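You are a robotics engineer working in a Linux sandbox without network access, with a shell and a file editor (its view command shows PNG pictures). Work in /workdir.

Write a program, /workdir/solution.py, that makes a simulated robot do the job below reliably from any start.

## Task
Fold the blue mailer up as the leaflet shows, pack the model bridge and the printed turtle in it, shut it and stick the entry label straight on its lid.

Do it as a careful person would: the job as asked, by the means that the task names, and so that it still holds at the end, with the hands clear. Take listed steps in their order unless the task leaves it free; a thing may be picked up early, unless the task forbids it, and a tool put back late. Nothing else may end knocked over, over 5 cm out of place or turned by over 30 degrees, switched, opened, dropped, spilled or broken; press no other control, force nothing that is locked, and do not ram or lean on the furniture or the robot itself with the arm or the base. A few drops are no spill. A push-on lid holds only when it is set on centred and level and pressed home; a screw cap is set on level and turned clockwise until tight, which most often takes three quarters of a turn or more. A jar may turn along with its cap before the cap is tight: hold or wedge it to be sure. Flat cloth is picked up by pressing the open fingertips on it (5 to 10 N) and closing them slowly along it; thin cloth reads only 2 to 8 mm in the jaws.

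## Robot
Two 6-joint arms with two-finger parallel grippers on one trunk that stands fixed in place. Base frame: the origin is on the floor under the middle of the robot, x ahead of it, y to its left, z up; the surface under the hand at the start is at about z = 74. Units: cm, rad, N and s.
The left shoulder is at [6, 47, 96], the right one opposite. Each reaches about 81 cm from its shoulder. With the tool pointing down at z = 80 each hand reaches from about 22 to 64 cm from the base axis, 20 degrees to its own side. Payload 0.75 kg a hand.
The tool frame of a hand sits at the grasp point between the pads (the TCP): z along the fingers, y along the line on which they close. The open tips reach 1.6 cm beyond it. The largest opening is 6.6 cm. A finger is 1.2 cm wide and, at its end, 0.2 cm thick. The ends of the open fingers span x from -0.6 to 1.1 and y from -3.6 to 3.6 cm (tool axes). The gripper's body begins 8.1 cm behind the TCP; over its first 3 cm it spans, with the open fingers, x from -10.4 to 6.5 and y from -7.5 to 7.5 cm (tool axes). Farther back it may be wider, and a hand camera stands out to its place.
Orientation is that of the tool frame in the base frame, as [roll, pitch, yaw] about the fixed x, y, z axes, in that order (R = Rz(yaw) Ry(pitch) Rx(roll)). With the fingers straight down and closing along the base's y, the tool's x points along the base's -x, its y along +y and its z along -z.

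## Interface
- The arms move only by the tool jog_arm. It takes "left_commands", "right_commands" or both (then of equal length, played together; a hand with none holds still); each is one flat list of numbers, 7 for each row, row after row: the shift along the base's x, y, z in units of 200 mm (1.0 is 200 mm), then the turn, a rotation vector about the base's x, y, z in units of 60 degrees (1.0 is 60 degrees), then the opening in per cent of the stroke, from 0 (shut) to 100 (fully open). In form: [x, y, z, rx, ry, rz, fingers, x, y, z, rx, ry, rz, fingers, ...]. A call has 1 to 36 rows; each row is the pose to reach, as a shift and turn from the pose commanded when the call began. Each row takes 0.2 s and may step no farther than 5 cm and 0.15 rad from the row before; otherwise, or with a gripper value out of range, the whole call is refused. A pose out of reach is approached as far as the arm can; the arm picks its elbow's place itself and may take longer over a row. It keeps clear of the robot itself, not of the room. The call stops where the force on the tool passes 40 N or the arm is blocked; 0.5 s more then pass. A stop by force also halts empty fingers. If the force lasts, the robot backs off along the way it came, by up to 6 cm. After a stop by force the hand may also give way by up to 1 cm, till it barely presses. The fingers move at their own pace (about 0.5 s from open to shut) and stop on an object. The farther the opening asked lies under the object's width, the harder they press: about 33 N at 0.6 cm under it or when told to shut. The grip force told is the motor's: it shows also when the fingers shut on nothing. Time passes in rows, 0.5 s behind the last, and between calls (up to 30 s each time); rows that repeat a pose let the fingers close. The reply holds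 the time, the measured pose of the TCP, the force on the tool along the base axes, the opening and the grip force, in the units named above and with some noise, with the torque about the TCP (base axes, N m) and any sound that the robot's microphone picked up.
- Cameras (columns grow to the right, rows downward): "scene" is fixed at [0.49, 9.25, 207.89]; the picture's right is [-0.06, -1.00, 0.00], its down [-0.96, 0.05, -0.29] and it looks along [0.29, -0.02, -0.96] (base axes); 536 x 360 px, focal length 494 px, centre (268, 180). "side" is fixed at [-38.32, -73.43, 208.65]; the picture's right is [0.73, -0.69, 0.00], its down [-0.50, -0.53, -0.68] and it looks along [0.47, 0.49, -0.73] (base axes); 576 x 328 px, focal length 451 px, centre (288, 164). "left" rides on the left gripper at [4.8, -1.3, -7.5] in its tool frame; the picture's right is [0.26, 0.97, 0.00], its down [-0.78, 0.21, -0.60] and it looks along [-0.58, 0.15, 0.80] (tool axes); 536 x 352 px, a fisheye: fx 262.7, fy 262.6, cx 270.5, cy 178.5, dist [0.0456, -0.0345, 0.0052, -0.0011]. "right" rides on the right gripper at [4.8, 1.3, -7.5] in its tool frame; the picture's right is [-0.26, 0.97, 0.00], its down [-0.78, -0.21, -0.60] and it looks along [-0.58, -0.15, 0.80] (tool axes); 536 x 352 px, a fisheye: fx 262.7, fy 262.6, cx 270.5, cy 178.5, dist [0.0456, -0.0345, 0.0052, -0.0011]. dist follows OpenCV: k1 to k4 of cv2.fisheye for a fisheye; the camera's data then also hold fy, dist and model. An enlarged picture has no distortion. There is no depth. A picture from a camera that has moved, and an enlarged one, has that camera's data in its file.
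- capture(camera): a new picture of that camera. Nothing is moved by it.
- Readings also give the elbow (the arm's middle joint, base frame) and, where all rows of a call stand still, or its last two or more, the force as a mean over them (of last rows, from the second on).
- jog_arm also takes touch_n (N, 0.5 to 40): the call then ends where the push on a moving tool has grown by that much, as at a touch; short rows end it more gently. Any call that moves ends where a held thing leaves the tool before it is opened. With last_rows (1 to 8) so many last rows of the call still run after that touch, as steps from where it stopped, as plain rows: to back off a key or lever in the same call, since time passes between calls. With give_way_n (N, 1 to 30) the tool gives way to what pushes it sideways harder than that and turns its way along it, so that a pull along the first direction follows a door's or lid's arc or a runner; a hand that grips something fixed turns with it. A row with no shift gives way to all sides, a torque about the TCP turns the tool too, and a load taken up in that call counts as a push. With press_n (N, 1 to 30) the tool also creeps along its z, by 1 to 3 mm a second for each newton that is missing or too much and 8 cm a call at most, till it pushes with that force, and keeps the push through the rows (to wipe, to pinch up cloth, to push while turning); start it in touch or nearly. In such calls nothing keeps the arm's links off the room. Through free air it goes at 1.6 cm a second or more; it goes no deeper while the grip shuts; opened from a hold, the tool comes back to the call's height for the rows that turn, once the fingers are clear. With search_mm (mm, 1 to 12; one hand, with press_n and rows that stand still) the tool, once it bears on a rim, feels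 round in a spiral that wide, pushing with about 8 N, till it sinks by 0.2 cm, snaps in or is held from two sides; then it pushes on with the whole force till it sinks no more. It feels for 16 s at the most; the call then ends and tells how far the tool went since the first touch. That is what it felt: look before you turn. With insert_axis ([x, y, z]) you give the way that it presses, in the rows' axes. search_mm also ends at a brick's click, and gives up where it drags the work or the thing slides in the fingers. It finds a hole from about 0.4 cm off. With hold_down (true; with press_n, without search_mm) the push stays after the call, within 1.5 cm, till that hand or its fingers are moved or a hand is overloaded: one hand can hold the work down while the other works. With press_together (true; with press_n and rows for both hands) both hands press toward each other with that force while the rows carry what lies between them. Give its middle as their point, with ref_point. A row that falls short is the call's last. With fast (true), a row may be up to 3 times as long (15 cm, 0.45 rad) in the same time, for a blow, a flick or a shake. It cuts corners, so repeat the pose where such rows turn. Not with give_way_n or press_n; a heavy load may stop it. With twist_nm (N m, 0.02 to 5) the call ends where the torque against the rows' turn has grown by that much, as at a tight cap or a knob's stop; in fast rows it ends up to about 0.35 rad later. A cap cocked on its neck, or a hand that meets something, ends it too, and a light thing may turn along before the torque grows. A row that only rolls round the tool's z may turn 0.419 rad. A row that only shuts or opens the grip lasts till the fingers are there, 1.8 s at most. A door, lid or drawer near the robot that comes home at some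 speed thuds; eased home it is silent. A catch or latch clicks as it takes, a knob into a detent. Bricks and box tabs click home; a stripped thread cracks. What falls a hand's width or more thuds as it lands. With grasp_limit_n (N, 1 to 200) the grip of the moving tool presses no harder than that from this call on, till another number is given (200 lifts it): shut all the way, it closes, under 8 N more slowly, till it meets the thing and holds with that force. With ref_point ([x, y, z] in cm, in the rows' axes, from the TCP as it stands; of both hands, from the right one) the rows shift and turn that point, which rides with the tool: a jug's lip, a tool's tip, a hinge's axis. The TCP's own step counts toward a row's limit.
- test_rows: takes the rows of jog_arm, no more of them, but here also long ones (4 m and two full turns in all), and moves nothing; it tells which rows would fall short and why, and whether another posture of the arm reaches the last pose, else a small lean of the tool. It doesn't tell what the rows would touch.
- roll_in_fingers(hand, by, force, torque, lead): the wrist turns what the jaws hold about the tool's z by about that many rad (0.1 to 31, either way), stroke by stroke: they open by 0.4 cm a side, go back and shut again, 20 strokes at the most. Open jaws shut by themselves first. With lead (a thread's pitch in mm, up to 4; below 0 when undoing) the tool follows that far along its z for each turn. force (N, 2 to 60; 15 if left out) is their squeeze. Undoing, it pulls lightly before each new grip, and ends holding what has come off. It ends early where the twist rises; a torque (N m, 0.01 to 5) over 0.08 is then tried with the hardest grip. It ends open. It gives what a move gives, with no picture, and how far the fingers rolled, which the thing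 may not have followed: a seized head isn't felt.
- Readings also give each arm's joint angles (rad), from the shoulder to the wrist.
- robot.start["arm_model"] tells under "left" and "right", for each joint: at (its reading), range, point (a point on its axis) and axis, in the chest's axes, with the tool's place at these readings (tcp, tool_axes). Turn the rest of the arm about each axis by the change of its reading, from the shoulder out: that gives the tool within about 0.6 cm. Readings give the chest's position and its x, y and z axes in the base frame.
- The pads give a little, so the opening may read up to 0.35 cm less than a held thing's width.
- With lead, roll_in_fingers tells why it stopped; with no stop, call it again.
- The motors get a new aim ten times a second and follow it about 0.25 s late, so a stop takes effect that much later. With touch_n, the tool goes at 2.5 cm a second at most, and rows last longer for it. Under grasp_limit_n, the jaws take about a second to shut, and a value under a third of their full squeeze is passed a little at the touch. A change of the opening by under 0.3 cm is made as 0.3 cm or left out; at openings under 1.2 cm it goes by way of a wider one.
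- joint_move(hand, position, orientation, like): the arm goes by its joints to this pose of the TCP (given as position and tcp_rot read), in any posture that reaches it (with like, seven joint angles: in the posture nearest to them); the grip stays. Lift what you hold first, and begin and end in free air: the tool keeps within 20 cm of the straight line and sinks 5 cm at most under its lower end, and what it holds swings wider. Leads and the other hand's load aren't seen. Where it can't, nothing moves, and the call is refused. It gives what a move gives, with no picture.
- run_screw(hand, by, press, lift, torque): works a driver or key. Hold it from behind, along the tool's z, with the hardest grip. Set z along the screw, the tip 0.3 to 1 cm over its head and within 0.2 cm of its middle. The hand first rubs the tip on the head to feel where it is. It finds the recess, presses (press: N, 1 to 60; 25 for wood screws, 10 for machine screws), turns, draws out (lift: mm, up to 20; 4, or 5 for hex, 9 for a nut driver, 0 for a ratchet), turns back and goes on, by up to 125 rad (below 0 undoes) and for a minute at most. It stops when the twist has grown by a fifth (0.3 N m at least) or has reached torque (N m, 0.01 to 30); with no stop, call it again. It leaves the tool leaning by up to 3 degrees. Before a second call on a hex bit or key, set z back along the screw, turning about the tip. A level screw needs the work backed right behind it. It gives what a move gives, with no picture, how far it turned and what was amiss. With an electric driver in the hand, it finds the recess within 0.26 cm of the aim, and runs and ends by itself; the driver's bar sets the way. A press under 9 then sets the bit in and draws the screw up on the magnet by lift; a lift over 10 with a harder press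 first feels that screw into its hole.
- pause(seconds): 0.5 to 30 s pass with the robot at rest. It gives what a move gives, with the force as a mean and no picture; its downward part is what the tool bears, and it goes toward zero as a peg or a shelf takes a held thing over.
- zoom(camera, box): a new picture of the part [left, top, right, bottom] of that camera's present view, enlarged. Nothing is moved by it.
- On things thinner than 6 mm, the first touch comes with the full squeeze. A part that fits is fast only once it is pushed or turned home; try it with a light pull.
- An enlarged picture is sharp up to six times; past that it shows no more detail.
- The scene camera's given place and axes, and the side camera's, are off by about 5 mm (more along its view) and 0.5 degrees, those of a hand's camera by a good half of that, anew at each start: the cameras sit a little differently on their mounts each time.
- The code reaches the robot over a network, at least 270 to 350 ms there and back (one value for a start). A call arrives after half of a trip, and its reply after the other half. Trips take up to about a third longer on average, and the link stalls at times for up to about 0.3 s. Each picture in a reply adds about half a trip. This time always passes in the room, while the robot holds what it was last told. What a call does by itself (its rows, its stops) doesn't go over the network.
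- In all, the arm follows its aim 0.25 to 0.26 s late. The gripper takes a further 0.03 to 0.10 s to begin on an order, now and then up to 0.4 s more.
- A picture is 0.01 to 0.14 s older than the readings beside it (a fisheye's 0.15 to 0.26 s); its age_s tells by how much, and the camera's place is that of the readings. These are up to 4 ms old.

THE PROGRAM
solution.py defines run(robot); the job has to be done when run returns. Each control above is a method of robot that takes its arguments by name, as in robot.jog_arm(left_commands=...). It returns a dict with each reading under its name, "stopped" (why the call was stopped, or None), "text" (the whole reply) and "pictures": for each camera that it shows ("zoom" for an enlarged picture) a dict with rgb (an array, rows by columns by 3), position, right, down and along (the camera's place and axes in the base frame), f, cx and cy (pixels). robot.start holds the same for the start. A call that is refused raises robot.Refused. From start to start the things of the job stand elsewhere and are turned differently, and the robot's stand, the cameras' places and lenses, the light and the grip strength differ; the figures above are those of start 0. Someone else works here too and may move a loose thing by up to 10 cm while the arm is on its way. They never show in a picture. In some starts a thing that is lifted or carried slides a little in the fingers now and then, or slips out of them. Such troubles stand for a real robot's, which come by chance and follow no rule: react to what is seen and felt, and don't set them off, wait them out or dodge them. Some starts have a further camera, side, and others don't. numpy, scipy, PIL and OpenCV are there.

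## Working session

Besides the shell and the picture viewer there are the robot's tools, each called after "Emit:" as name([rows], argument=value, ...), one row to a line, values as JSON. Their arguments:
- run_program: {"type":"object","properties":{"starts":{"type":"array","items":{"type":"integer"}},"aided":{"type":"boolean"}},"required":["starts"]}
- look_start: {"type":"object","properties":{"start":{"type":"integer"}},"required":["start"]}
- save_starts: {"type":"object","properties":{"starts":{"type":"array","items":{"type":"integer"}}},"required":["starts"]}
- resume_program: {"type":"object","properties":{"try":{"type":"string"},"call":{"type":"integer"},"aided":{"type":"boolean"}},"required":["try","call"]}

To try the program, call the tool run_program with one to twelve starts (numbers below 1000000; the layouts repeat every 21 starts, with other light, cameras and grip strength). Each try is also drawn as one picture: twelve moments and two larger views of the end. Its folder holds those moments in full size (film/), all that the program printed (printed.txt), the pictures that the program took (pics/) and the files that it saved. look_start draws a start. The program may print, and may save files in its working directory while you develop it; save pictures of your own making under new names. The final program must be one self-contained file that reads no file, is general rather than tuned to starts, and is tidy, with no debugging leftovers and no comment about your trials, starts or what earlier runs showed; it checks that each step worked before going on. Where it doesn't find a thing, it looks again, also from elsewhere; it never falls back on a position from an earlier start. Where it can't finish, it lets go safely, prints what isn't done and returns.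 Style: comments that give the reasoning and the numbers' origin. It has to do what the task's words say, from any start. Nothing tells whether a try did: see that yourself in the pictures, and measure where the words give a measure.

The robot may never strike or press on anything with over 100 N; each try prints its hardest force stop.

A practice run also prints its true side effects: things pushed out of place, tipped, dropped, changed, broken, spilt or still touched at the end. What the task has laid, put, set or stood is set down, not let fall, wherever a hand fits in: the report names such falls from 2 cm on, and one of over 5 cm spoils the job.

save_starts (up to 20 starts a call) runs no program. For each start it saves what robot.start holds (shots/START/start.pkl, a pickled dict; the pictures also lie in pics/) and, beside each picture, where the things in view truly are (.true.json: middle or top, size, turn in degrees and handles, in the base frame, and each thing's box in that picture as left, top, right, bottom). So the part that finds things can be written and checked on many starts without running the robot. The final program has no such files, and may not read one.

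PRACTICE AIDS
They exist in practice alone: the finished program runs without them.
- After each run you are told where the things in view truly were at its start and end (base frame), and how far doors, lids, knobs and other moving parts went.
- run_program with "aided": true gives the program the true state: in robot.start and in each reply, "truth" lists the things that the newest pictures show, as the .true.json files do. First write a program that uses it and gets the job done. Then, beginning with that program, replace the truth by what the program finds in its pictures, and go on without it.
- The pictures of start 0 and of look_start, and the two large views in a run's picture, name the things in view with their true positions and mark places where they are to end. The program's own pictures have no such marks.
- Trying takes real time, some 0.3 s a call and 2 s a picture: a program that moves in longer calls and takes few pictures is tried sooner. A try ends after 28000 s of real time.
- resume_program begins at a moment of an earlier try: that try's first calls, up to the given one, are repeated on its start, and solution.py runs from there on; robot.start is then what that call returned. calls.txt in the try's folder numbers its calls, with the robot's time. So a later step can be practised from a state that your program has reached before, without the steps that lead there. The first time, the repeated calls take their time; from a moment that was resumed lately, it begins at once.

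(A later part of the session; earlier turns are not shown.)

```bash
                print(f"Once more: {trouble}.")
                self.stand_back()
                self.look()
        if not done():
            raise Trouble(failure)

    def stand_back(self):
        self.let_go()
        self.park()

    def fold(self, worker, skill, expected, later=(), held=False):
        """Make room for a fold, make it, and see what came of it."""
        holding = grip_front_wall() if held else []
        for _ in range(3):
            self.bring(self.stage(worker, holding + skill()), later, OTHER[worker] if held else None)
            if self.approach(worker, skill()[0]):
                self.perform(worker, skill()[1:])
                self.look(expected)
                return
        raise Trouble("the mailer does not lie still")

    def better_hand(self, *skills):
        """The hand that has more room to work with."""
        def room(hand):
            stages = [self.stage(hand, skill()) for skill in skills]
            return min(1.5, *(margin(self, [stage], best_place(self, [stage])) for stage in stages))

        return max(HANDS, key=room)

    def back_wall(self):
        def swing():
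            self.until(lambda: self.angle(wing) > 13,
                       lambda: self.fold(hand, lift_wing, {wing: 24}, [self.stage(hand, raise_back_wall())]),
                       "the lid's wing does not come off the table", 4)
            self.fold(hand, raise_back_wall, {"back wall": 88, "lid": -52, "front wall": 15, wing: 20,
                                              "left back ear": -45, "right back ear": -45})

        hand = self.better_hand(lift_wing, raise_back_wall)
        wing = hand + " lid wing"
        self.until(lambda: self.angle("back wall") > 70, swing, "the back wall does not stay up")

    def front_wall(self):
        hand = self.better_hand(raise_front_wall)
        self.until(lambda: self.angle("front wall") > 60,
                   lambda: self.fold(hand, raise_front_wall, {"front wall": 85, "left front ear": -12, "right front ear": -12}),
                   "the front wall does not stay up")

    def side_wall(self, hand):
        def roll():
            self.until(lambda: self.angle(outer, top, inner) > 14,
                       lambda: self.fold(hand, lift_side, {inner: 23}, stages[3:], True),
                       f"the {hand} side flap does not come off the table", 4)
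            self.until(lambda: self.angle(outer) > 30, lambda: self.fold(hand, raise_side, {outer: 45}, stages[4:], True),
                       f"the {hand} side wall does not stay up")
            self.bring(stages[4], holder=OTHER[hand])
            if self.approach(hand, roll_side()[0]):
                self.perform(hand, roll_side()[1:])
                self.let_go()
                self.perform(hand, lock_side())
                self.look({outer: 90, top: 92, inner: 88, "back wall": 89})

        outer, top, inner = (f"{hand} {part}" for part in ("outer wall", "wall top", "inner wall"))
        stages = [self.stage(hand, grip_front_wall() + skill()) for skill in (fold_back_ear, fold_front_ear, lift_side, raise_side)]
        stages.append(self.stage(hand, grip_front_wall() + roll_side() + lock_side(), {outer: 45}))
        for skill, ear in ((fold_back_ear, hand + " back ear"), (fold_front_ear, hand + " front ear")):
            self.until(lambda: self.angle(ear) > 72, lambda: self.fold(hand, skill, {ear: 87}, stages, True),
                       f"the {ear} does not stay in")
        clicks = self.rig.clicks
        self.until(lambda: self.rig.clicks > clicks, roll, f"the {hand} side wall does not lock")
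        self.mailer = self.mailer.folded({outer: 90, top: 92, inner: 88})
        self.locked |= {outer, top, inner}

    def pack(self, toy):
        def places():
            self.look()
            return [self.mailer.frame @ toy.place @ Frame(R=rz(turn)) for turn in (0, 180)]

        def packed():
            self.park()
            middle, area = toy_patch(self.view("scene", self.mailer.frame.p, 25), toy)
            return area > 4 and self.in_box(middle)

        self.let_go()
        self.until(packed, lambda: self.carry(toy, places), f"the {toy.name} is not in the box")

    def wing(self, hand):
        name = hand + " lid wing"
        self.until(lambda: self.angle(name) > 82,
                   lambda: self.fold(hand, lambda: fold_wing(self.angle("lid")), {name: 91, "lid": self.angle("lid") - 5}, held=True),
                   f"the {name} does not stay in")

    def tuck(self):
        self.until(lambda: self.angle("tuck flap") > 42,
                   lambda: self.fold("right", lambda: crease_tuck(self.angle("lid")), {"tuck flap": 56, "lid": -45}, held=True),
                   "the tuck flap does not take a crease")

    def label_way(self):
        """From which side and how steeply the hand best takes the label."""
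        def worth(way):
            stage = Stage("right", take_label(*way))
            spare = min(1.5, stage.ease(self.rig, self.label), room.distance(self.label(stage.points)) - 0.4)
            return spare - 0.02 * way[1] - 0.005 * abs(way[0] - 45)

        room = Shape([PLATFORM, self.leaflet])
        return max(itertools.product((0, 20, 45), (17, 25, 33, 41)), key=worth)

    def lid(self):
        def shut():
            moves = hold_rim() + shut_lid(self.angle("lid"))
            laying = [move.within(LABEL_ON_LID) for move in lay_label(self.label_way()[0])]
            self.bring(self.stage("right", moves + laying), holder="left")
            self.let_go()
            self.look()
            if self.approach("right", Move(shut_lid(self.angle("lid"))[0].work, hold_rim()[0].hold)):
                self.perform("right", hold_rim() + shut_lid(self.angle("lid"))[1:])
                self.park()
                self.look({"lid": 91, "tuck flap": 88})

        self.until(lambda: self.angle("lid") > 84, shut, "the lid does not stay shut")

    def stick_label(self):
        self.park()
        self.look_at_label(self.view("scene", self.label.p, 30))
        side, pitch = self.label_way()
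        first, *rest = take_label(side, pitch)
        self.travel({"right": first.work[0].placed(self.label)})
        self.perform("right", rest, self.label)
        first, *rest = lay_label(side)
        self.look()
        self.approach("right", first.within(LABEL_ON_LID))
        self.perform("right", rest, self.mailer.frame @ LABEL_ON_LID)
        self.park()

    def make_room_to_pack(self):
        self.mailer = self.mailer.folded({"front wall": 90, "back wall": 90})
        self.locked |= {"front wall", "back wall"}
        down = [Pose(toy.place.p + z * UP, axes(turn), toy.width) for toy, turn in zip(TOYS, (-90, 180)) for z in (0.5, 8)]
        self.bring(self.stage("left", [Move([pose.mirrored() for pose in down])]), holder="right")

    def steps(self):
        return [("find everything", self.survey),
                ("fold the back wall up", self.back_wall),
                ("fold the front wall up", self.front_wall),
                *((f"fold and lock the {hand} side wall", functools.partial(self.side_wall, hand)) for hand in HANDS[::-1]),
                ("bring the box within reach", self.make_room_to_pack),
                *((f"pack the {toy.name}", functools.partial(self.pack, toy)) for toy in TOYS),
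                ("fold the lid's left wing", functools.partial(self.wing, "left")),
                ("crease the tuck flap", self.tuck),
                ("fold the lid's right wing", functools.partial(self.wing, "right")),
                ("shut the lid", self.lid),
                ("stick the label on", self.stick_label)]


def run(robot):
    job = Job(robot)
    steps = job.steps()
    try:
        while steps:
            steps[0][1]()
            del steps[0]
    except (Trouble, robot.Refused) as trouble:
        print(f"Stopped, because {trouble}. Not done: {'; '.join(name for name, _ in steps)}.")
        job.stand_back()
    else:
        print("The mailer is folded, packed, shut and labelled.")
EOF
python3 - <<'EOF'
import sys; sys.path.insert(0,'/workdir/dev')
from ed import *
sub('25','outlines width place")','outlines width bulk place")','2.6, Frame','2.6, block((-4, 0, 4), (-1.3, 1.3), (0, 1.8)),\n             Frame','4.2, Frame((3.9, 0.1, CARD), rz(-90)))','4.2, block((-2.2, 3.3), (-2.1, 2.1), (0, 1.7)), Frame((3.9, 0.1, CARD), rz(-90)))\nTOYS = (TURTLE, BRIDGE)','its width, and','its width, its bulk, and')
sub('40','''    def paths(self, worker):''','''    def within(self, frame):
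        """The same move of the right hand and its helper, made in a frame that the mailer's places."""
        return Move([pose.placed(frame) for pose in self.work],
                    [pose.mirrored().placed(frame).mirrored() for pose in self.hold], **self.options)

    def paths(self, worker):''',
"Move(Pose((15, -4, 9), axes(0, 30)), above.raised(5))","Move(hold=above.raised(5))",
"return [Move(), Move(hold=[FRONT","return [Move(hold=[FRONT","return [Move(),\n            Move(hold=[away","return [Move(hold=[away")
sub('45',"return [Move(held(30).raised(2)),","return [Move(held(30).raised(2), press.shifted((9, 1, 6))),")
open('/workdir/src/15_room.py','a').write('''
def standing_by(hand):
    return Pose((33, -SIDE[hand] * 32, TABLE_Z + 16), axes(-110 * SIDE[hand], 10), 4)

''')
sub('30','view.shows(BRIDGE)' if False else 'self.card[self.shows(BRIDGE) | self.shows(TURTLE)] = 0','self.card[self.shows(BRIDGE) | self.shows(TURTLE)] = 0')
EOF
cp dev/dev.py dev/dev_old.py; cp dev/e.py dev/e_data.py
cat > dev/dev.py <<'EOF'

import pickle, base64, zlib, time, traceback, sys
np.set_printoptions(suppress=True,precision=1,linewidth=200)
DRY=globals().get('DRY',False)
LOG=sys.stdout if DRY else open('log.txt','w',buffering=1)
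TRACE=open('trace.txt','w',buffering=1)
def log(*a): print(*a,file=LOG); print(*a,file=TRACE)
def ab(n): return 'lid' if n=='lid' else ''.join(w[0] for w in n.split())
class Counter:
    def __init__(s,robot,n=0): s._r=robot; s.n=n; s.T={}; s.fresh={}; s.clock=0; s.pics=[]
    def __getattr__(s,k):
        f=getattr(s._r,k)
        if k in('start','Refused') or not callable(f): return f
        def g(**kw):
            s.n+=1; r=f(**kw); s.clock=r.get('clock',s.clock)
            if k=='jog_arm':
                s.fresh={}; t=' '.join(l for l in r['text'].split('\n') if not l.startswith(("left_", "right_", "chest", "clock", "left joints", "right joints", "stops so"))).strip()
                if t and not DRY: log('  !!',s.n,t[:130].replace('the force on the tool passed its limit','FORCE').split('(the readings')[0])
            else:
                for t in r.get('truth',[]): s.T[t['name']]=s.fresh[t['name']]=t
            return r
        return g
class _P(pickle.Pickler):
    def persistent_id(s,o):
        if isinstance(o,Counter): return 'robot'
        if isinstance(o,type) and globals().get(o.__name__) is o and o.__module__==Counter.__module__: return o.__name__
def mark(name,robot,obj):
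    with open('state_%s.pkl'%name,'wb') as f: f.write(b'%d\n'%robot.n); _P(f).dump(obj)
def restore(robot):
    import io
    f=io.BytesIO(zlib.decompress(base64.b64decode(RESUME))); robot.n=int(f.readline())
    u=pickle.Unpickler(f); u.persistent_load=lambda k: robot if k=='robot' else globals()[k]
    return u.load()
def fs(F): return '(%.1f %.1f %.0f)'%(*F.p[:2],F.yaw)
def wrapm(cls,name,after):
    old=getattr(cls,name)
    def f(s,*a,**k):
        r=old(s,*a,**k); after(s,r,*a,**k); return r
    setattr(cls,name,f)
LOOKLOG=[]
def spy(job):
    R=job.robot; G=globals(); fit=G['fit_mailer']; last={}
    def on_view(s,v,*a): v.call=R.n; v.arms={h:(s.rig[h].q.copy(),s.rig[h].read_gap) for h in HANDS}
    wrapm(Bench,'view',on_view)
    def fit2(views,m,loose,doubts):
        t=time.process_time(); r=m if DRY else fit(views,m,loose,doubts); last.update(t=time.process_time()-t,loose=loose,doubts=doubts,ag=agreement(views[0],r))
        fr=lambda m:((*m.frame.p[:2],m.frame.yaw),m.folds)
        if not DRY:
            with open('looks.pkl','ab') as f: pickle.dump(dict(views=[(v.name,v.call,v.arms) for v in views],guess=fr(m),fit=fr(r),loose=loose,doubts=doubts,truth=dict(R.fresh),K=getattr(job,'K',None) and (job.K.p,job.K.R),cal=({h:(job.rig[h].offsets,job.rig[h].mount) for h in HANDS},job.rig.scene_mount)),f)
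        return r
    G['fit_mailer']=fit2
    def on_look(s,r,expected=None,*a,**k):
        m=R.fresh.get('blue mailer'); M=s.mailer; txt=''; bad=last['ag']<.8
        if m:
            T=on_table(*m['centre'][:2],m['yaw'])
            if not hasattr(s,'K'): s.K=M.frame@T.inv()
            e=(s.K@T).inv()@M.frame; txt='e(%.1f %.1f %.0f)'%(*e.p[:2],e.yaw)+(' TILT %d'%m['tilt'] if m['tilt']>1 else ''); bad|=np.abs(e.p).max()>.35 or abs(e.yaw)>2 or m['tilt']>1
        for n in PANELS:
            t=R.fresh.get('blue mailer '+n,{}).get('now'); a=M.folds[n]; off=t is not None and abs(t-a)>12; bad|=off
            if n in (expected or()) or off: txt+=' %s=%.0f'%(ab(n),a)+('' if t is None else '/%.0f'%t)+'*'*off
        line='  %s %d %s a%.2f %s'%('L' if expected else 'l',R.n,fs(M.frame),last['ag'],txt)
        log(line) if expected or bad else print(line,file=TRACE)
    wrapm(Bench,'look',on_look)
    wrapm(Bench,'drag',lambda s,r,g: log('  drag',R.n,fs(g),'got',fs(s.mailer.frame)))
    wrapm(Bench,'slide',lambda s,r,h,g: log('  slide',R.n,fs(g),'got',fs(s.mailer.frame)))
    wrapm(Bench,'carry',lambda s,r,t,p: log('  carried',R.n,t.name,fs(s.toys[t.name]) if t.name in s.toys else 'box'))
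    def on_move(s,ok,paths,**k):
        F=job.mailer.frame if job.mailer else Frame()
        print('    m',R.n,sys._getframe(2).f_code.co_name,' | '.join('%s %s e%s F%s g%.1f'%(h[0],F.inv()(s[h].target.p),F.R.T@(s[h].pose.p-s[h].target.p),np.round(F.R.T@s[h].force).astype(int),s[h].read_gap) for h in paths),file=TRACE)
    wrapm(Rig,'move',on_move)
    G['print']=lambda *a,file=None,**k: __import__('builtins').print(*a,file=file,**k) if file else log('  P',R.n,*a)
EOF
cat > dev/e.py <<'EOF'
STOP=99
def run(robot):
    robot=Counter(robot); job=restore(robot) if RESUME else Job(robot); spy(job); t0=time.time()
    for i,(name,step) in enumerate(job.steps()):
        if RESUME and i<=int(FROM) or i>STOP: continue
        try: step()
        except Exception as e:
            log('FAIL',i,name,robot.n,repr(e),' < '.join('%s:%d'%(f.name,f.lineno) for f in traceback.extract_tb(e.__traceback__)[:0:-1])); return
        mark(i,robot,job); log('== %d %s: call %d, %.0f s sim, %.0f real, %.0f cpu'%(i,name,robot.n,robot.clock,time.time()-t0,time.process_time()))
EOF
cat > dev/dry.py <<'EOF'
# dry.py START...: run solution.py with a perfect robot and perfect perception
import sys,pickle,os,numpy as np
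sys.path.insert(0,'/workdir/dev')
os.makedirs('/tmp/dry',exist_ok=True); os.chdir('/tmp/dry')
LAY=pickle.load(open('/workdir/dev/lay.pkl','rb'))
def one(st):
    G={'__name__':'sol','DRY':True}; exec(compile(open('/workdir/solution.py').read(),'/workdir/solution.py','exec'),G)
    S=pickle.load(open(f'/workdir/shots/{st}/start.pkl','rb')); L=LAY[st%21]; ot=G['on_table']; clock=[0]; toys={n:ot(*L[n]) for n in('bridge','turtle')}
    class R:
        start=S
        class Refused(Exception): pass
        def jog_arm(s,**k): clock[0]+=1+.2*len(k.get('left_commands') or k['right_commands'])/7; return {**S,'clock':clock[0]}
        def zoom(s,**k): clock[0]+=.5; return {'pictures':{'zoom':None}}
    def take(self,reply):
        for a in self.arms.values(): a.q=a.goal.copy(); a.read_gap=max(a.gap,3*a.laden)
        self.clicks+=1
    class V:
        def __init__(s,rig,name,p): s.name=name
    G['Rig'].take=take; G.update(View=V,find_table=lambda v:L['table'],find_leaflet=lambda v,t:L['leaflet'],find_label=lambda v:ot(*L['label'])@G['Frame']((0,0,7.5)),find_mailer=lambda v,m,t:G['Mailer'](ot(*L['blank'])),
        calibrate=lambda r,v,b:(b,0),agreement=lambda v,m:1,find_toy=lambda v,t:toys[t.name],toy_patch=lambda v,t:(toys[t.name].p[:2],20))
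    exec(open('/workdir/dev/dry_more.py').read(),G)
    old=G['Bench'].carry
    def carry(s,toy,places): old(s,toy,places); toys[toy.name]=s.toys.get(toy.name) or Packed(s)
    class Packed:
        def __init__(s,b): s.b=b
        p=property(lambda s:s.b.mailer.frame.p)
    G['Bench'].carry=carry; print('START',st); G['run'](R())
for a in sys.argv[1:]: one(int(a))
EOF
touch dev/dry_more.py; ./mk.sh && time OMP_NUM_THREADS=1 python3 dev/dry.py 12
```

```text
START 12
== 0 find everything: call 42, 81 s sim, 1 real, 2 cpu
  drag 53 (36.0 -1.5 -90) got (36.0 -1.5 -90)
  L 66 (36.0 -1.5 -90) a1.00  llw=24
  carried 78 bridge (50.0 52.0 180)
  drag 88 (39.0 1.5 -75) got (39.0 1.5 -75)
  L 111 (39.0 1.5 -75) a1.00  fw=15 bw=88 lid=-52 lbe=-45 llw=20 rbe=-45
== 1 fold the back wall up: call 111, 238 s sim, 13 real, 13 cpu
  drag 122 (43.0 0.0 -90) got (43.0 0.0 -90)
  L 135 (43.0 0.0 -90) a1.00  fw=85 lfe=-12 rfe=-12
== 2 fold the front wall up: call 135, 284 s sim, 18 real, 18 cpu
  slide 149 (38.0 9.0 -100) got (38.0 9.0 -100)
  L 160 (38.0 9.0 -100) a1.00  rbe=87
  L 170 (38.0 9.0 -100) a1.00  rfe=87
  L 181 (38.0 9.0 -100) a1.00  riw=23
  L 191 (38.0 9.0 -100) a1.00  row=45
  L 207 (38.0 9.0 -100) a1.00  bw=89 row=90 rwt=92 riw=88
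== 3 fold and lock the right side wall: call 207, 423 s sim, 21 real, 21 cpu
  L 228 (38.0 9.0 -100) a1.00  lbe=87
  L 238 (38.0 9.0 -100) a1.00  lfe=87
  L 249 (38.0 9.0 -100) a1.00  liw=23
  L 259 (38.0 9.0 -100) a1.00  low=45
  slide 265 (39.0 0.0 -90) got (39.0 0.0 -90)
  L 281 (39.0 0.0 -90) a1.00  bw=89 low=90 lwt=92 liw=88
== 4 fold and lock the left side wall: call 281, 568 s sim, 24 real, 24 cpu
  slide 296 (37.0 6.0 -90) got (37.0 6.0 -90)
== 5 bring the box within reach: call 297, 593 s sim, 25 real, 25 cpu
  carried 314 turtle box
== 6 pack the turtle: call 316, 640 s sim, 27 real, 27 cpu
  carried 330 bridge box
== 7 pack the bridge: call 332, 671 s sim, 28 real, 28 cpu
  L 353 (37.0 6.0 -90) a1.00  lid=-57 llw=91
== 8 fold the lid's left wing: call 353, 712 s sim, 28 real, 28 cpu
  slide 369 (39.0 -13.5 -105) got (39.0 -13.5 -105)
  L 380 (39.0 -13.5 -105) a1.00  lid=-45 tf=56
== 9 crease the tuck flap: call 380, 768 s sim, 31 real, 30 cpu
  L 391 (39.0 -13.5 -105) a1.00  lid=-50 rlw=91
== 10 fold the lid's right wing: call 391, 798 s sim, 31 real, 31 cpu
  slide 397 (40.0 0.0 -105) got (40.0 0.0 -105)
  L 417 (40.0 0.0 -105) a1.00  lid=91 tf=88
== 11 shut the lid: call 417, 862 s sim, 33 real, 33 cpu
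== 12 stick the label on: call 435, 906 s sim, 34 real, 34 cpu
real	0m34.663s
user	0m32.235s
sys	0m1.807s
```

```bash
cd /workdir && ls && wc -l src/* dev/*.py solution.py && cat mk.sh && cat dev/e.py && cat dev/dev.py
```

```text
__pycache__
dev
last.sh
mk.sh
mont.py
pics
runs
shots
solution.py
src
start0
    99 src/00_head.py
   297 src/10_motion.py
   129 src/15_room.py
    97 src/20_mailer.py
    26 src/25_things.py
   298 src/30_vision.py
   294 src/40_fold.py
    40 src/45_label.py
   126 src/50_place.py
   306 src/55_bench.py
   184 src/60_job.py
    47 dev/calfit.py
    25 dev/calfit2.py
    38 dev/clear.py
    12 dev/dat.py
    88 dev/des.py
    71 dev/dev.py
   116 dev/dev_old.py
    28 dev/dry.py
     0 dev/dry_more.py
     9 dev/e.py
    33 dev/e_back.py
    20 dev/e_back2.py
    21 dev/e_chain.py
    22 dev/e_data.py
    32 dev/e_ears.py
    12 dev/e_label.py
    15 dev/e_lid.py
    28 dev/e_overfold.py
    12 dev/e_press.py
    18 dev/e_roll.py
    34 dev/e_side.py
     9 dev/ed.py
    22 dev/kin.py
    15 dev/lay.py
    90 dev/lib0.py
    38 dev/play.py
    16 dev/stiff.py
    26 dev/t_cal.py
    14 dev/t_cal2.py
    16 dev/t_cal3.py
    20 dev/t_cal4.py
    16 dev/t_cal5.py
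    21 dev/t_cal6.py
    18 dev/t_find.py
     6 dev/t_lab.py
    16 dev/t_lay.py
    15 dev/t_leaf.py
    29 dev/t_reg.py
    19 dev/util.py
  1978 solution.py
  4961 total
#!/usr/bin/env python3
import sys,glob,zlib,base64,os
os.chdir('/workdir')
exp=sys.argv[1] if len(sys.argv)>1 else 'dev/e.py'
s=''.join(open(f).read() for f in sorted(glob.glob('src/*.py')))
if exp!='final':
    res=name=None
    if len(sys.argv)>2:
        run,name=sys.argv[2].split(':'); d=sorted(glob.glob('runs/%s*'%run))[-1]; b=open('%s/state_%s.pkl'%(d,name),'rb').read()
        res=base64.b64encode(zlib.compress(b)).decode(); print('resume',d,'call',int(b.split(b'\n')[0]))
    s+=open('dev/dev.py').read()+'RESUME=%r\nFROM=%r\n'%(res,name)+open(exp).read()
compile(s,'solution.py','exec'); open('solution.py','w').write(s)
STOP=99
def run(robot):
    robot=Counter(robot); job=restore(robot) if RESUME else Job(robot); spy(job); t0=time.time()
    for i,(name,step) in enumerate(job.steps()):
        if RESUME and i<=int(FROM) or i>STOP: continue
        try: step()
        except Exception as e:
            log('FAIL',i,name,robot.n,repr(e),' < '.join('%s:%d'%(f.name,f.lineno) for f in traceback.extract_tb(e.__traceback__)[:0:-1])); return
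        mark(i,robot,job); log('== %d %s: call %d, %.0f s sim, %.0f real, %.0f cpu'%(i,name,robot.n,robot.clock,time.time()-t0,time.process_time()))

import pickle, base64, zlib, time, traceback, sys
np.set_printoptions(suppress=True,precision=1,linewidth=200)
DRY=globals().get('DRY',False)
LOG=sys.stdout if DRY else open('log.txt','w',buffering=1)
TRACE=open('trace.txt','w',buffering=1)
def log(*a): print(*a,file=LOG); print(*a,file=TRACE)
def ab(n): return 'lid' if n=='lid' else ''.join(w[0] for w in n.split())
class Counter:
    def __init__(s,robot,n=0): s._r=robot; s.n=n; s.T={}; s.fresh={}; s.clock=0; s.pics=[]
    def __getattr__(s,k):
        f=getattr(s._r,k)
        if k in('start','Refused') or not callable(f): return f
        def g(**kw):
            s.n+=1; r=f(**kw); s.clock=r.get('clock',s.clock)
            if k=='jog_arm':
                s.fresh={}; t=' '.join(l for l in r['text'].split('\n') if not l.startswith(("left_", "right_", "chest", "clock", "left joints", "right joints", "stops so"))).strip()
                if t and not DRY: log('  !!',s.n,t[:130].replace('the force on the tool passed its limit','FORCE').split('(the readings')[0])
            else:
                for t in r.get('truth',[]): s.T[t['name']]=s.fresh[t['name']]=t
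            return r
        return g
class _P(pickle.Pickler):
    def persistent_id(s,o):
        if isinstance(o,Counter): return 'robot'
        if isinstance(o,type) and globals().get(o.__name__) is o and o.__module__==Counter.__module__: return o.__name__
def mark(name,robot,obj):
    with open('state_%s.pkl'%name,'wb') as f: f.write(b'%d\n'%robot.n); _P(f).dump(obj)
def restore(robot):
    import io
    f=io.BytesIO(zlib.decompress(base64.b64decode(RESUME))); robot.n=int(f.readline())
    u=pickle.Unpickler(f); u.persistent_load=lambda k: robot if k=='robot' else globals()[k]
    return u.load()
def fs(F): return '(%.1f %.1f %.0f)'%(*F.p[:2],F.yaw)
def wrapm(cls,name,after):
    old=getattr(cls,name)
    def f(s,*a,**k):
        r=old(s,*a,**k); after(s,r,*a,**k); return r
    setattr(cls,name,f)
LOOKLOG=[]
def spy(job):
    R=job.robot; G=globals(); fit=G['fit_mailer']; last={}
    def on_view(s,v,*a): v.call=R.n; v.arms={h:(s.rig[h].q.copy(),s.rig[h].read_gap) for h in HANDS}
    wrapm(Bench,'view',on_view)
    def fit2(views,m,loose,doubts):
        t=time.process_time(); r=m if DRY else fit(views,m,loose,doubts); last.update(t=time.process_time()-t,loose=loose,doubts=doubts,ag=agreement(views[0],r))
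        fr=lambda m:((*m.frame.p[:2],m.frame.yaw),m.folds)
        if not DRY:
            with open('looks.pkl','ab') as f: pickle.dump(dict(views=[(v.name,v.call,v.arms) for v in views],guess=fr(m),fit=fr(r),loose=loose,doubts=doubts,truth=dict(R.fresh),K=getattr(job,'K',None) and (job.K.p,job.K.R),cal=({h:(job.rig[h].offsets,job.rig[h].mount) for h in HANDS},job.rig.scene_mount)),f)
        return r
    G['fit_mailer']=fit2
    def on_look(s,r,expected=None,*a,**k):
        m=R.fresh.get('blue mailer'); M=s.mailer; txt=''; bad=last['ag']<.8
        if m:
            T=on_table(*m['centre'][:2],m['yaw'])
            if not hasattr(s,'K'): s.K=M.frame@T.inv()
            e=(s.K@T).inv()@M.frame; txt='e(%.1f %.1f %.0f)'%(*e.p[:2],e.yaw)+(' TILT %d'%m['tilt'] if m['tilt']>1 else ''); bad|=np.abs(e.p).max()>.35 or abs(e.yaw)>2 or m['tilt']>1
        for n in PANELS:
            t=R.fresh.get('blue mailer '+n,{}).get('now'); a=M.folds[n]; off=t is not None and abs(t-a)>12; bad|=off
            if n in (expected or()) or off: txt+=' %s=%.0f'%(ab(n),a)+('' if t is None else '/%.0f'%t)+'*'*off
        line='  %s %d %s a%.2f %s'%('L' if expected else 'l',R.n,fs(M.frame),last['ag'],txt)
        log(line) if expected or bad else print(line,file=TRACE)
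    wrapm(Bench,'look',on_look)
    wrapm(Bench,'drag',lambda s,r,g: log('  drag',R.n,fs(g),'got',fs(s.mailer.frame)))
    wrapm(Bench,'slide',lambda s,r,h,g: log('  slide',R.n,fs(g),'got',fs(s.mailer.frame)))
    wrapm(Bench,'carry',lambda s,r,t,p: log('  carried',R.n,t.name,fs(s.toys[t.name]) if t.name in s.toys else 'box'))
    def on_move(s,ok,paths,**k):
        F=job.mailer.frame if job.mailer else Frame()
        print('    m',R.n,sys._getframe(2).f_code.co_name,' | '.join('%s %s e%s F%s g%.1f'%(h[0],F.inv()(s[h].target.p),F.R.T@(s[h].pose.p-s[h].target.p),np.round(F.R.T@s[h].force).astype(int),s[h].read_gap) for h in paths),file=TRACE)
    wrapm(Rig,'move',on_move)
    G['print']=lambda *a,file=None,**k: __import__('builtins').print(*a,file=file,**k) if file else log('  P',R.n,*a)
```

```bash
cd /workdir && cat src/00* src/10* src/15*
```

```text
import collections
import functools
import itertools
import re

import cv2
import numpy as np
from scipy import ndimage
from scipy.optimize import approx_fprime, least_squares
from scipy.spatial import ConvexHull
from scipy.spatial.transform import Rotation

HANDS = ("left", "right")
SIDE = {"left": -1, "right": 1}          # which end of the mailer a hand works at
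OTHER = {"left": "right", "right": "left"}
TABLE_Z = 74.0
U, V, UP = np.eye(3)


class Trouble(Exception):
    """A step cannot be done, or did not work."""


class OutOfReach(Trouble):
    """An arm cannot take a pose."""


# ---------------------------------------------------------------- geometry

def unit(v):
    v = np.asarray(v, float)
    return v / np.linalg.norm(v, axis=-1, keepdims=True)


def sind(a):
    return np.sin(np.radians(a))


def cosd(a):
    return np.cos(np.radians(a))


def wrap(a, period=360.0):
    return (a + period / 2) % period - period / 2


def rx(a):
    c, s = cosd(a), sind(a)
    return np.array([[1, 0, 0], [0, c, -s], [0, s, c]])


def ry(a):
    c, s = cosd(a), sind(a)
    return np.array([[c, 0, s], [0, 1, 0], [-s, 0, c]])


def rz(a):
    c, s = cosd(a), sind(a)
    return np.array([[c, -s, 0], [s, c, 0], [0, 0, 1]])


def from_rotvec(v):
    return cv2.Rodrigues(np.asarray(v, float))[0]


def to_rotvec(R):
    return Rotation.from_matrix(R).as_rotvec()


class Frame:
    """A rigid placement: local points -> outer points."""

    def __init__(self, p=(0, 0, 0), R=None):
        self.p = np.array(p, float)
        self.R = np.eye(3) if R is None else R

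    def __call__(self, points):
        return np.asarray(points, float) @ self.R.T + self.p

    def __matmul__(self, other):
        return Frame(self(other.p), self.R @ other.R)

    def inv(self):
        return Frame(-self.R.T @ self.p, self.R.T)

    @property
    def yaw(self):
        return np.degrees(np.arctan2(self.R[1, 0], self.R[0, 0]))



def blend(a, b, share):
    return Frame(a.p + share * (b.p - a.p), from_rotvec(share * to_rotvec(b.R @ a.R.T)) @ a.R)


def apart(a, b, size=10):
    """How far two frames put a thing of this size from itself."""
    return np.linalg.norm(a.p - b.p) + size * np.linalg.norm(to_rotvec(b.R @ a.R.T))

# ---------------------------------------------------------------- the arms

OPEN = 6.6
TIP = np.array([0.25, 0.0, 1.6])          # middle of the fingers' ends, tool frame
POINT_DOWN = np.diag([-1.0, 1.0, -1.0])


def axes(camera, tilt=0.0, bank=0.0):
    """Tool axes for fingers that point down, with the hand camera toward azimuth `camera`.

    `tilt` leans the hand toward its camera, `bank` across that, toward azimuth `camera` - 90.
    """
    return rz(camera) @ rx(bank) @ ry(tilt) @ rz(180) @ POINT_DOWN


def camera_frame(picture):
    right, down, along = (picture[axis] for axis in ("right", "down", "along"))
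    return Frame(picture["position"], Rotation.from_matrix(np.column_stack([right, down, along])).as_matrix())


class Pose:
    """Where a hand is to be: the middle of its fingertips, its axes and its opening.

    With `finger`, `point` is the end of the finger that lies toward that direction.
    `force` is what the fingertips are to exert there.
    """

    def __init__(self, point, R, gap=0.0, finger=(0, 0, 0), force=(0, 0, 0)):
        self.p = np.asarray(point, float) - np.sign(R[:, 1] @ finger) * gap / 2 * R[:, 1]
        self.R = R
        self.gap = gap
        self.force = np.asarray(force, float)

    def mirrored(self):
        flip = np.array([-1, 1, 1])
        return Pose(self.p * flip, flip[:, None] * self.R * [1, -1, 1], self.gap, force=self.force * flip)

    def placed(self, frame):
        return Pose(frame(self.p), frame.R @ self.R, self.gap, force=frame.R @ self.force)

    def pushing(self, force):
        return Pose(self.p, self.R, self.gap, force=force)

    def shifted(self, by):
        return Pose(self.p + by, self.R, self.gap)

    def raised(self, by):
        return self.shifted(by * UP)

    def backed(self, by):
        return self.shifted(-by * self.R[:, 2])

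    def opened(self, gap):
        return Pose(self.p, self.R, gap)

    @property
    def tool(self):
        return Frame(self.p - self.R @ TIP, self.R)


class Arm:
    """Kinematics of one arm, with what makes it differ from its readings and commands."""

    JOINTS = [0, 1, 3, 4, 5, 6]                       # the third of the seven readings is a dummy
    TOOL = np.array([[0, 0, 1.0], [0, 1, 0], [-1, 0, 0]])   # tool axes in the last link's

    def __init__(self, hand, start):
        model = start["arm_model"][hand]
        points = np.array(model["point"]) + start["chest position"]
        self.hand = hand
        self.shoulder = points[1]
        self.upper = np.linalg.norm(points[3] - points[1])
        self.fore = np.linalg.norm(points[5] - points[3])
        self.reach = np.linalg.norm(np.array(model["tcp"]) + start["chest position"] - points[5])
        self.crook = np.arccos((points[3] - points[1])[2] / self.upper) - model["at"][1]
        turn = np.sign(model["axis"][0][2])           # the left arm's three rolls count the other way
        self.sense = np.array([turn, 1, 1, turn, 1, turn])
        self.range = np.array(model["range"])[self.JOINTS]
        self.offsets = np.zeros(6)                    # true minus read joint angles
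        self.mount = np.zeros(6)                      # the hand camera's shift (cm) and turn (rad)
        self.read(start)
        self.camera = self.tool_read.inv() @ camera_frame(start["pictures"][hand])
        self.gap = self.read_gap
        self.laden = False
        self.goal = self.q.copy()                     # read angles that the last move aimed at
        self.push = np.zeros(3)                       # and the force that it was to exert
        self.drag = np.zeros(6)                       # side of the friction band of each joint
        # The hands start pointing straight down and hang below their command.
        self.command = Frame([*self.tool_read.p[:2], self.tool_read.p[2] + 0.65], POINT_DOWN)

    def read(self, reply):
        self.tool_read = Frame(reply[self.hand + "_position"],
                               Rotation.from_euler("xyz", reply[self.hand + "_tcp_rot"]).as_matrix())
        self.q = np.array(reply[self.hand + "_joint angles"])[self.JOINTS]
        self.read_gap = reply[self.hand + "_finger_gap"]
        self.force = np.array(reply[self.hand + "_wrist_force"])

    def links(self, q):
        """Elbow, wrist and tool axes at the joint angles q."""
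        a = np.degrees(q * self.sense)
        waist = rz(a[0])
        elbow = self.shoulder + waist @ ry(a[1] + np.degrees(self.crook)) @ (self.upper * UP)
        fore = waist @ ry(a[1] + a[2] - 90)
        return elbow, elbow + self.fore * fore[:, 0], fore @ rx(a[3]) @ ry(a[4]) @ rx(a[5]) @ self.TOOL

    def forward(self, q):
        _, wrist, R = self.links(q)
        return Frame(wrist + self.reach * R[:, 2], R)

    def inverse(self, tool):
        """Joint angles for one tool frame or a stack of them, with the elbow up and the wrist bent down.

        Also gives how much of its length the arm has to spare.
        """
        d = tool.p - self.reach * tool.R[..., 2] - self.shoulder
        far = np.linalg.norm(d, axis=-1)
        lift = np.arccos(np.clip((self.upper ** 2 + far ** 2 - self.fore ** 2) / (2 * self.upper * far), -1, 1))
        bend = np.arccos(np.clip((far ** 2 - self.upper ** 2 - self.fore ** 2) / (2 * self.upper * self.fore), -1, 1))
        waist, lean = np.arctan2(d[..., 1], d[..., 0]), np.arccos(d[..., 2] / far) - lift
        fore = Rotation.from_euler("ZY", np.stack([waist, lean + bend - np.pi / 2], -1))
        W = fore.inv().as_matrix() @ tool.R @ self.TOOL.T
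        q = [waist, lean - self.crook, bend + self.crook, np.arctan2(W[..., 1, 0], -W[..., 2, 0]),
             np.arccos(np.clip(W[..., 0, 0], -1, 1)), np.arctan2(W[..., 0, 1], W[..., 0, 2])]
        return np.stack(q, -1) * self.sense, self.upper + self.fore - far

    def ease(self, tool):
        """Read joint angles for true tool frames, and their margin from the arm's limits (cm, or tenths of a rad)."""
        q, spare = self.inverse(tool)
        q = q - self.offsets
        stops = np.minimum(q - self.range[:, 0], self.range[:, 1] - q).min()
        # A straight wrist is singular: its two rolls would spin.
        return q, min(spare.min() - 0.7, 10 * (stops - 0.06), 10 * (q[..., 4].min() - 0.1))

    def angles_for(self, pose):
        q, margin = self.ease(pose.tool)
        if margin < 0:
            raise OutOfReach(f"the {self.hand} arm cannot take its hand to {np.round(pose.p)}")
        return q

    def pose_at(self, q, gap):
        tool = self.forward(q + self.offsets)
        return Pose(tool(TIP), tool.R, gap)

    @property
    def pose(self):
        """Where the hand truly is."""
        return self.pose_at(self.q, self.read_gap)

    @property
    def target(self):
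        """Where the hand was last sent."""
        return self.pose_at(self.goal, self.gap)

    def load(self, q):
        """Gravity's moments (N m) on the joints, from rough link masses (kg)."""
        elbow, wrist, R = self.links(q)
        out = rz(np.degrees(q[0] * self.sense[0]))[:, 0]
        e, w, t = (elbow - self.shoulder) @ out, (wrist - elbow) @ out, R[:, 2] @ out
        at_elbow = 0.0981 * (1.64 * w + 10.0 * t)
        return np.array([0, at_elbow + 0.0981 * 2.79 * e, at_elbow, 0, 0, 0])

    def sag(self, q):
        """How far the joints rest beyond their command (fitted: rad per N m)."""
        return self.load(q) * [0, 0.002, 0.0011, 0, 0, 0]

    def band(self, q):
        """How far friction makes each joint trail its command (fitted; it grows with load)."""
        return ([2, 2.5, 4, 3.4, 3.8, 3] + np.abs(self.load(q)) * [0, 1.2, 0.8, 0, 0, 0]) / 1000

    def give(self, q, force):
        """How far each joint's command has to lead for the fingertips to exert a force.

        The waist is by far the softest joint, so a plain push beyond a surface would
        come out askew. Measured: 3 mm/N across the arm, 0.5 along it and 0.85 downward.
        """
        if not force.any():
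            return np.zeros(6)
        here = self.forward(q)(TIP)
        levers = np.array([self.forward(q + d)(TIP) - here for d in 1e-4 * np.eye(6)]) / 1e-2
        return levers @ force * [0.0125, 0.0029, 0.0033, 0.016, 0.003, 0]

    def between(self, q0, pose, step, swing, least=1):
        """Joint angles, one set a row, that take the fingertips straight to a pose.

        With `swing` the wrist joints go evenly to their new angles, which keeps a large
        turn off the straight wrist and the roll's end stops; else the tool turns evenly.
        """
        first = self.pose_at(q0, pose.gap)
        q1 = self.angles_for(pose)
        turn = to_rotvec(pose.R @ first.R.T)
        spin = np.abs(q1 - q0).max() / 0.12 if swing else np.abs(q1 - q0).max() / 0.3
        count = int(np.ceil(max(1, least, np.linalg.norm(pose.p - first.p) / step, np.linalg.norm(turn) / 0.09, spin)))
        path = []
        for t in np.arange(1, count + 1) / count:
            point = first.p + t * (pose.p - first.p)
            if swing:
                q = q0 + t * (q1 - q0)
                q[:3] = least_squares(lambda a: self.pose_at(np.r_[a, q[3:]], 0).p - point, q[:3], method="lm").x
            else:
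                q = self.angles_for(Pose(point, from_rotvec(t * turn) @ first.R))
            if np.abs(q - (path[-1] if path else q0)).max() > 0.8:
                raise OutOfReach(f"the {self.hand} wrist would flip on the way to {np.round(pose.p)}")
            path.append(q)
        return path

    def plan(self, poses, step, swing):
        """Commands, one a row, that make up for sag and friction on the way through poses."""
        rows = []
        q0, drag, last, before, gap = self.goal, self.drag, self.command, self.push, self.gap
        for pose in poses:
            ramp = int(np.ceil(np.linalg.norm(pose.force - before) / 5))
            if pose.force.any():
                path = self.between(q0, pose, step, swing, ramp)
                ramp = len(path)
            else:                                     # stop pushing before leaving, or the work is dragged
                path = [q0] * ramp + self.between(q0, pose, step, swing)
            for i, q in enumerate(path, 1):
                push = pose.force if i >= ramp else before + (pose.force - before) * i / ramp
                # A joint that moves by 2 mrad has to be pulled from the far edge of its band.
                drag = np.clip(drag + (q - q0) / 0.001, -1, 1)
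                command = self.forward(q - self.sag(q) + drag * self.band(q) + self.give(q, push))
                turn = to_rotvec(command.R @ last.R.T)
                parts = int(max(np.linalg.norm(turn) / 0.145, np.linalg.norm(command.p - last.p) / 4.8)) + 1
                for t in np.arange(1, parts + 1) / parts:
                    rows.append((blend(last, command, t), gap + (pose.gap - gap) * i / len(path), q, drag, push))
                q0, last = q, command
            before, gap = pose.force, pose.gap
        return rows


class Rig:
    """The robot, moved by true poses of its fingertips."""

    def __init__(self, robot):
        self.robot = robot
        self.arms = {hand: Arm(hand, robot.start) for hand in HANDS}
        self.scene_mount = np.zeros(6)                # the scene camera's shift (cm) and turn (rad)
        self.clicks = 0

    def __getitem__(self, hand):
        return self.arms[hand]

    def take(self, reply):
        for arm in self.arms.values():
            arm.read(reply)
        self.clicks += sum("heard" in line and "click" in line for line in reply["text"].split("\n"))

    def move(self, paths, step=1.0, swing=False, rest=0, free=False, **options):
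        """Take each named hand through its poses; `step` is cm a row.

        `free` says that the hands end in free air, where any miss is an error in the
        command that we keep track of, and is learnt from. Returns whether the move ran through.
        """
        plans = {hand: self[hand].plan([poses] if isinstance(poses, Pose) else poses, step, swing)
                 for hand, poses in paths.items()}
        count = max(map(len, plans.values())) + rest
        holding = {hand: arm.target.pushing(0.9 * arm.push) for hand, arm in self.arms.items()
                   if hand not in plans and arm.push.any()}
        if not self.play({hand: rows + rows[-1:] * (count - len(rows)) for hand, rows in plans.items()}, options):
            if holding:                               # a stop also ends the other hand's push
                self.move(holding)
            return False
        if free:
            for hand in plans:
                arm = self[hand]
                arm.command.p += 0.5 * np.clip(arm.pose.p - arm.target.p, -1.5, 1.5)
        return True

    def play(self, plans, options):
        """Send rows to the robot, 36 at a time."""
        while any(plans.values()):
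            orders = {}
            for hand, rows in plans.items():
                start = self[hand].command
                orders[hand + "_commands"] = [float(n) for command, gap, *_ in rows[:36] for n in (
                    *(command.p - start.p) / 20, *to_rotvec(command.R @ start.R.T) / np.radians(60),
                    np.clip(100 * gap / OPEN, 0, 100))]
            reply = self.robot.jog_arm(**orders, **options)
            for hand, rows in plans.items():
                arm = self[hand]
                arm.command, arm.gap, arm.goal, arm.drag, arm.push = rows[:36][-1]
            self.take(reply)
            if not reply["stopped"] and "out of reach" not in reply["text"]:
                plans = {hand: rows[36:] for hand, rows in plans.items()}
                continue
            for hand in HANDS if reply["stopped"] else plans:     # a stop resets both commands
                arm = self[hand]
                arm.command, arm.goal, arm.push = arm.forward(arm.q - arm.sag(arm.q)), arm.q.copy(), np.zeros(3)
            # Card that slides from between the jaws is taken for a lost load; then the fold goes on.
            row = re.search(r"stopped in row (\d+).*left the tool", reply["text"])
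            if not row or any(arm.laden for arm in self.arms.values()):
                return False
            for hand, rows in plans.items():
                command, *rest = rows[min(int(row[1]), len(rows)) - 1]
                plans[hand] = [(blend(self[hand].command, command, t), *rest) for t in (0.35, 0.7, 1)] + rows[int(row[1]):]
        return True

# ---------------------------------------------------------------- keeping clear

def block(x, y, z):
    return np.array(list(itertools.product(x, y, z)), float)


class Shape:
    """Convex parts, given by their corners."""

    def __init__(self, parts):
        self.parts = parts
        hulls = [ConvexHull(part) for part in parts]
        planes = [np.unique(hull.equations.round(4), axis=0) for hull in hulls]
        self.firsts = np.cumsum([0] + [len(p) for p in planes[:-1]])
        self.planes = np.vstack(planes)
        edges = [hull.points[list(pair)] for hull in hulls
                 for pair in {pair for face in hull.simplices for pair in itertools.combinations(sorted(face), 2)}]
        self.points = np.vstack([np.linspace(a, b, int(np.linalg.norm(a - b) / 1.2) + 2) for a, b in edges])

    def distance(self, points):
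        """From the nearest of a set of points, or of each of several sets."""
        heights = points @ self.planes[:, :3].T + self.planes[:, 3]
        return np.maximum.reduceat(heights, self.firsts, axis=-1).min(axis=(-2, -1), initial=99.0)

    def gap(self, other, frame):
        """The distance to another shape, which `frame` places."""
        theirs = frame(other.points)
        near = np.all((self.points > theirs.min(0) - 3) & (self.points < theirs.max(0) + 3), axis=1)
        return min(self.distance(theirs), other.distance(frame.inv()(self.points[near])))


@functools.lru_cache(maxsize=None)
def hand_shape(hand, gap, laden=False):
    """A hand in its tool frame, from the robot's data sheet and from pictures of it."""
    y = 1.3 * SIDE[hand]
    parts = [block((-3.3, 2.8), (-7.5, 7.5), (-10.3, -7.7)),          # the fingers' rail
             block((3, 6.5), (y - 2, y + 2), (-10.5, -6.8)),          # the hand camera
             block((-11.6, -3), (-2.3, 2.3), (-13.8, -9.2)),          # the bracket opposite
             block((-3.5, 3.5), (-3.5, 3.5), (-23, -10))]             # the wrist
    if laden:                                                         # room for either toy
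        parts, gap = parts + [block((-4.3, 4.8), (-2.1, 2.1), (0, 2.1))], 4
    finger = np.r_[block((-0.35, 0.85), (0, 0.2), [1.6]), block((-3.05, 3.05), (0, 2.9), (-4.5, -7.5))]
    return Shape(parts + [(finger + (0, gap / 2, 0)) * (1, side, 1) for side in (1, -1)])


# The slab on which the arms stand, and the 0.4 cm round it that the robot refuses to enter.
PLATFORM = block((0, 18.6), (-70, 70), (77, 80.9))


def clearance(arm, q, gap, room):
    """How far a hand and its forearm are from a shape in the base frame."""
    elbow, wrist, _ = arm.links(q + arm.offsets)
    return min(room.gap(hand_shape(arm.hand, round(gap), arm.laden), arm.forward(q + arm.offsets)),
               room.distance(np.linspace(elbow, wrist, 8)) - 3.5)


class Traffic:
    """Finds free ways for the hands among the things in the room."""

    def __init__(self, rig, shapes):
        self.rig, self.shapes = rig, shapes

    def between_hands(self, places):
        tools = [self.rig[h].forward(places[h][0] + self.rig[h].offsets) for h in HANDS]
        left, right = (hand_shape(h, round(places[h][1]), self.rig[h].laden) for h in HANDS)
        return left.gap(right, tools[0].inv() @ tools[1])

    def is_free(self, places, ways):
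        """Whether the hands can take these ways together: with 1.5 cm to spare, or what their ends have."""
        tracks = {}
        for hand, poses in ways.items():
            tracks[hand] = track = [places[hand]]
            for pose in poses:
                path = self.rig[hand].between(track[-1][0], pose, 2.5, True)
                track += zip(path, np.linspace(track[-1][1], pose.gap, len(path) + 1)[1:])

        def gaps(row):
            now = {**places, **{hand: track[min(row, len(track) - 1)] for hand, track in tracks.items()}}
            return np.array([self.between_hands(now)] + [clearance(self.rig[hand], *now[hand], shape)
                                                         for hand in tracks for shape in self.shapes])

        rows = max(map(len, tracks.values()))
        needed = np.minimum(1.5, np.minimum(gaps(0), gaps(rows)) - 0.35)
        return gaps(rows)[0] > 0.3 and all(np.all(gaps(row) > needed) for row in range(1, rows - 1))

    def way(self, places, hand, goal):
        """Poses that take one hand to its goal while the other stands: straight, over the top or round outside."""
        here = self.rig[hand].pose_at(*places[hand])
        ways = [[goal]]
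        for out, height in itertools.product((0, 8, 16), (3, 9, 14, 20, 26)):
            a, b = (p.raised(max(0, TABLE_Z + height - p.p[2])) for p in (here, goal))
            aside = [p.shifted((-0.3 * out, -SIDE[hand] * out, 0)) for p in (a, b) if out]
            ways += [[a, *aside, b, goal], [here.backed(5), *aside, b, goal]]
        for way in ways:
            try:
                if self.is_free(places, {hand: way}):
                    return way
            except OutOfReach:
                continue
        raise Trouble(f"the {hand} hand finds no free way to {np.round(goal.p)}")

    def legs(self, goals, busy):
        """Moves, one after the other, that take the hands to their goals; a hand that is not busy may make way."""
        start = {hand: (self.rig[hand].goal, self.rig[hand].gap) for hand in HANDS}
        orders = list(itertools.permutations(goals.items()))
        orders += [((OTHER[order[0][0]], parked(OTHER[order[0][0]])), *order) for order in orders if not busy]
        for order in orders:
            places, legs = dict(start), []
            try:
                for hand, goal in order:
                    legs.append({hand: self.way(places, hand, goal)})
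                    places[hand] = (self.rig[hand].angles_for(goal), goal.gap)
            except Trouble as trouble:
                reason = trouble
                continue
            together = {hand: way for leg in legs for hand, way in leg.items()}
            return [together] if len(legs) == 2 and self.is_free(start, together) else legs
        raise reason


def parked(hand):
    """High up at the hand's own side, where it hides little of the table."""
    return Pose((27, -SIDE[hand] * 50, TABLE_Z + 22), axes(180 + 30 * SIDE[hand]))



def standing_by(hand):
    return Pose((33, -SIDE[hand] * 32, TABLE_Z + 16), axes(-110 * SIDE[hand], 10), 4)
```

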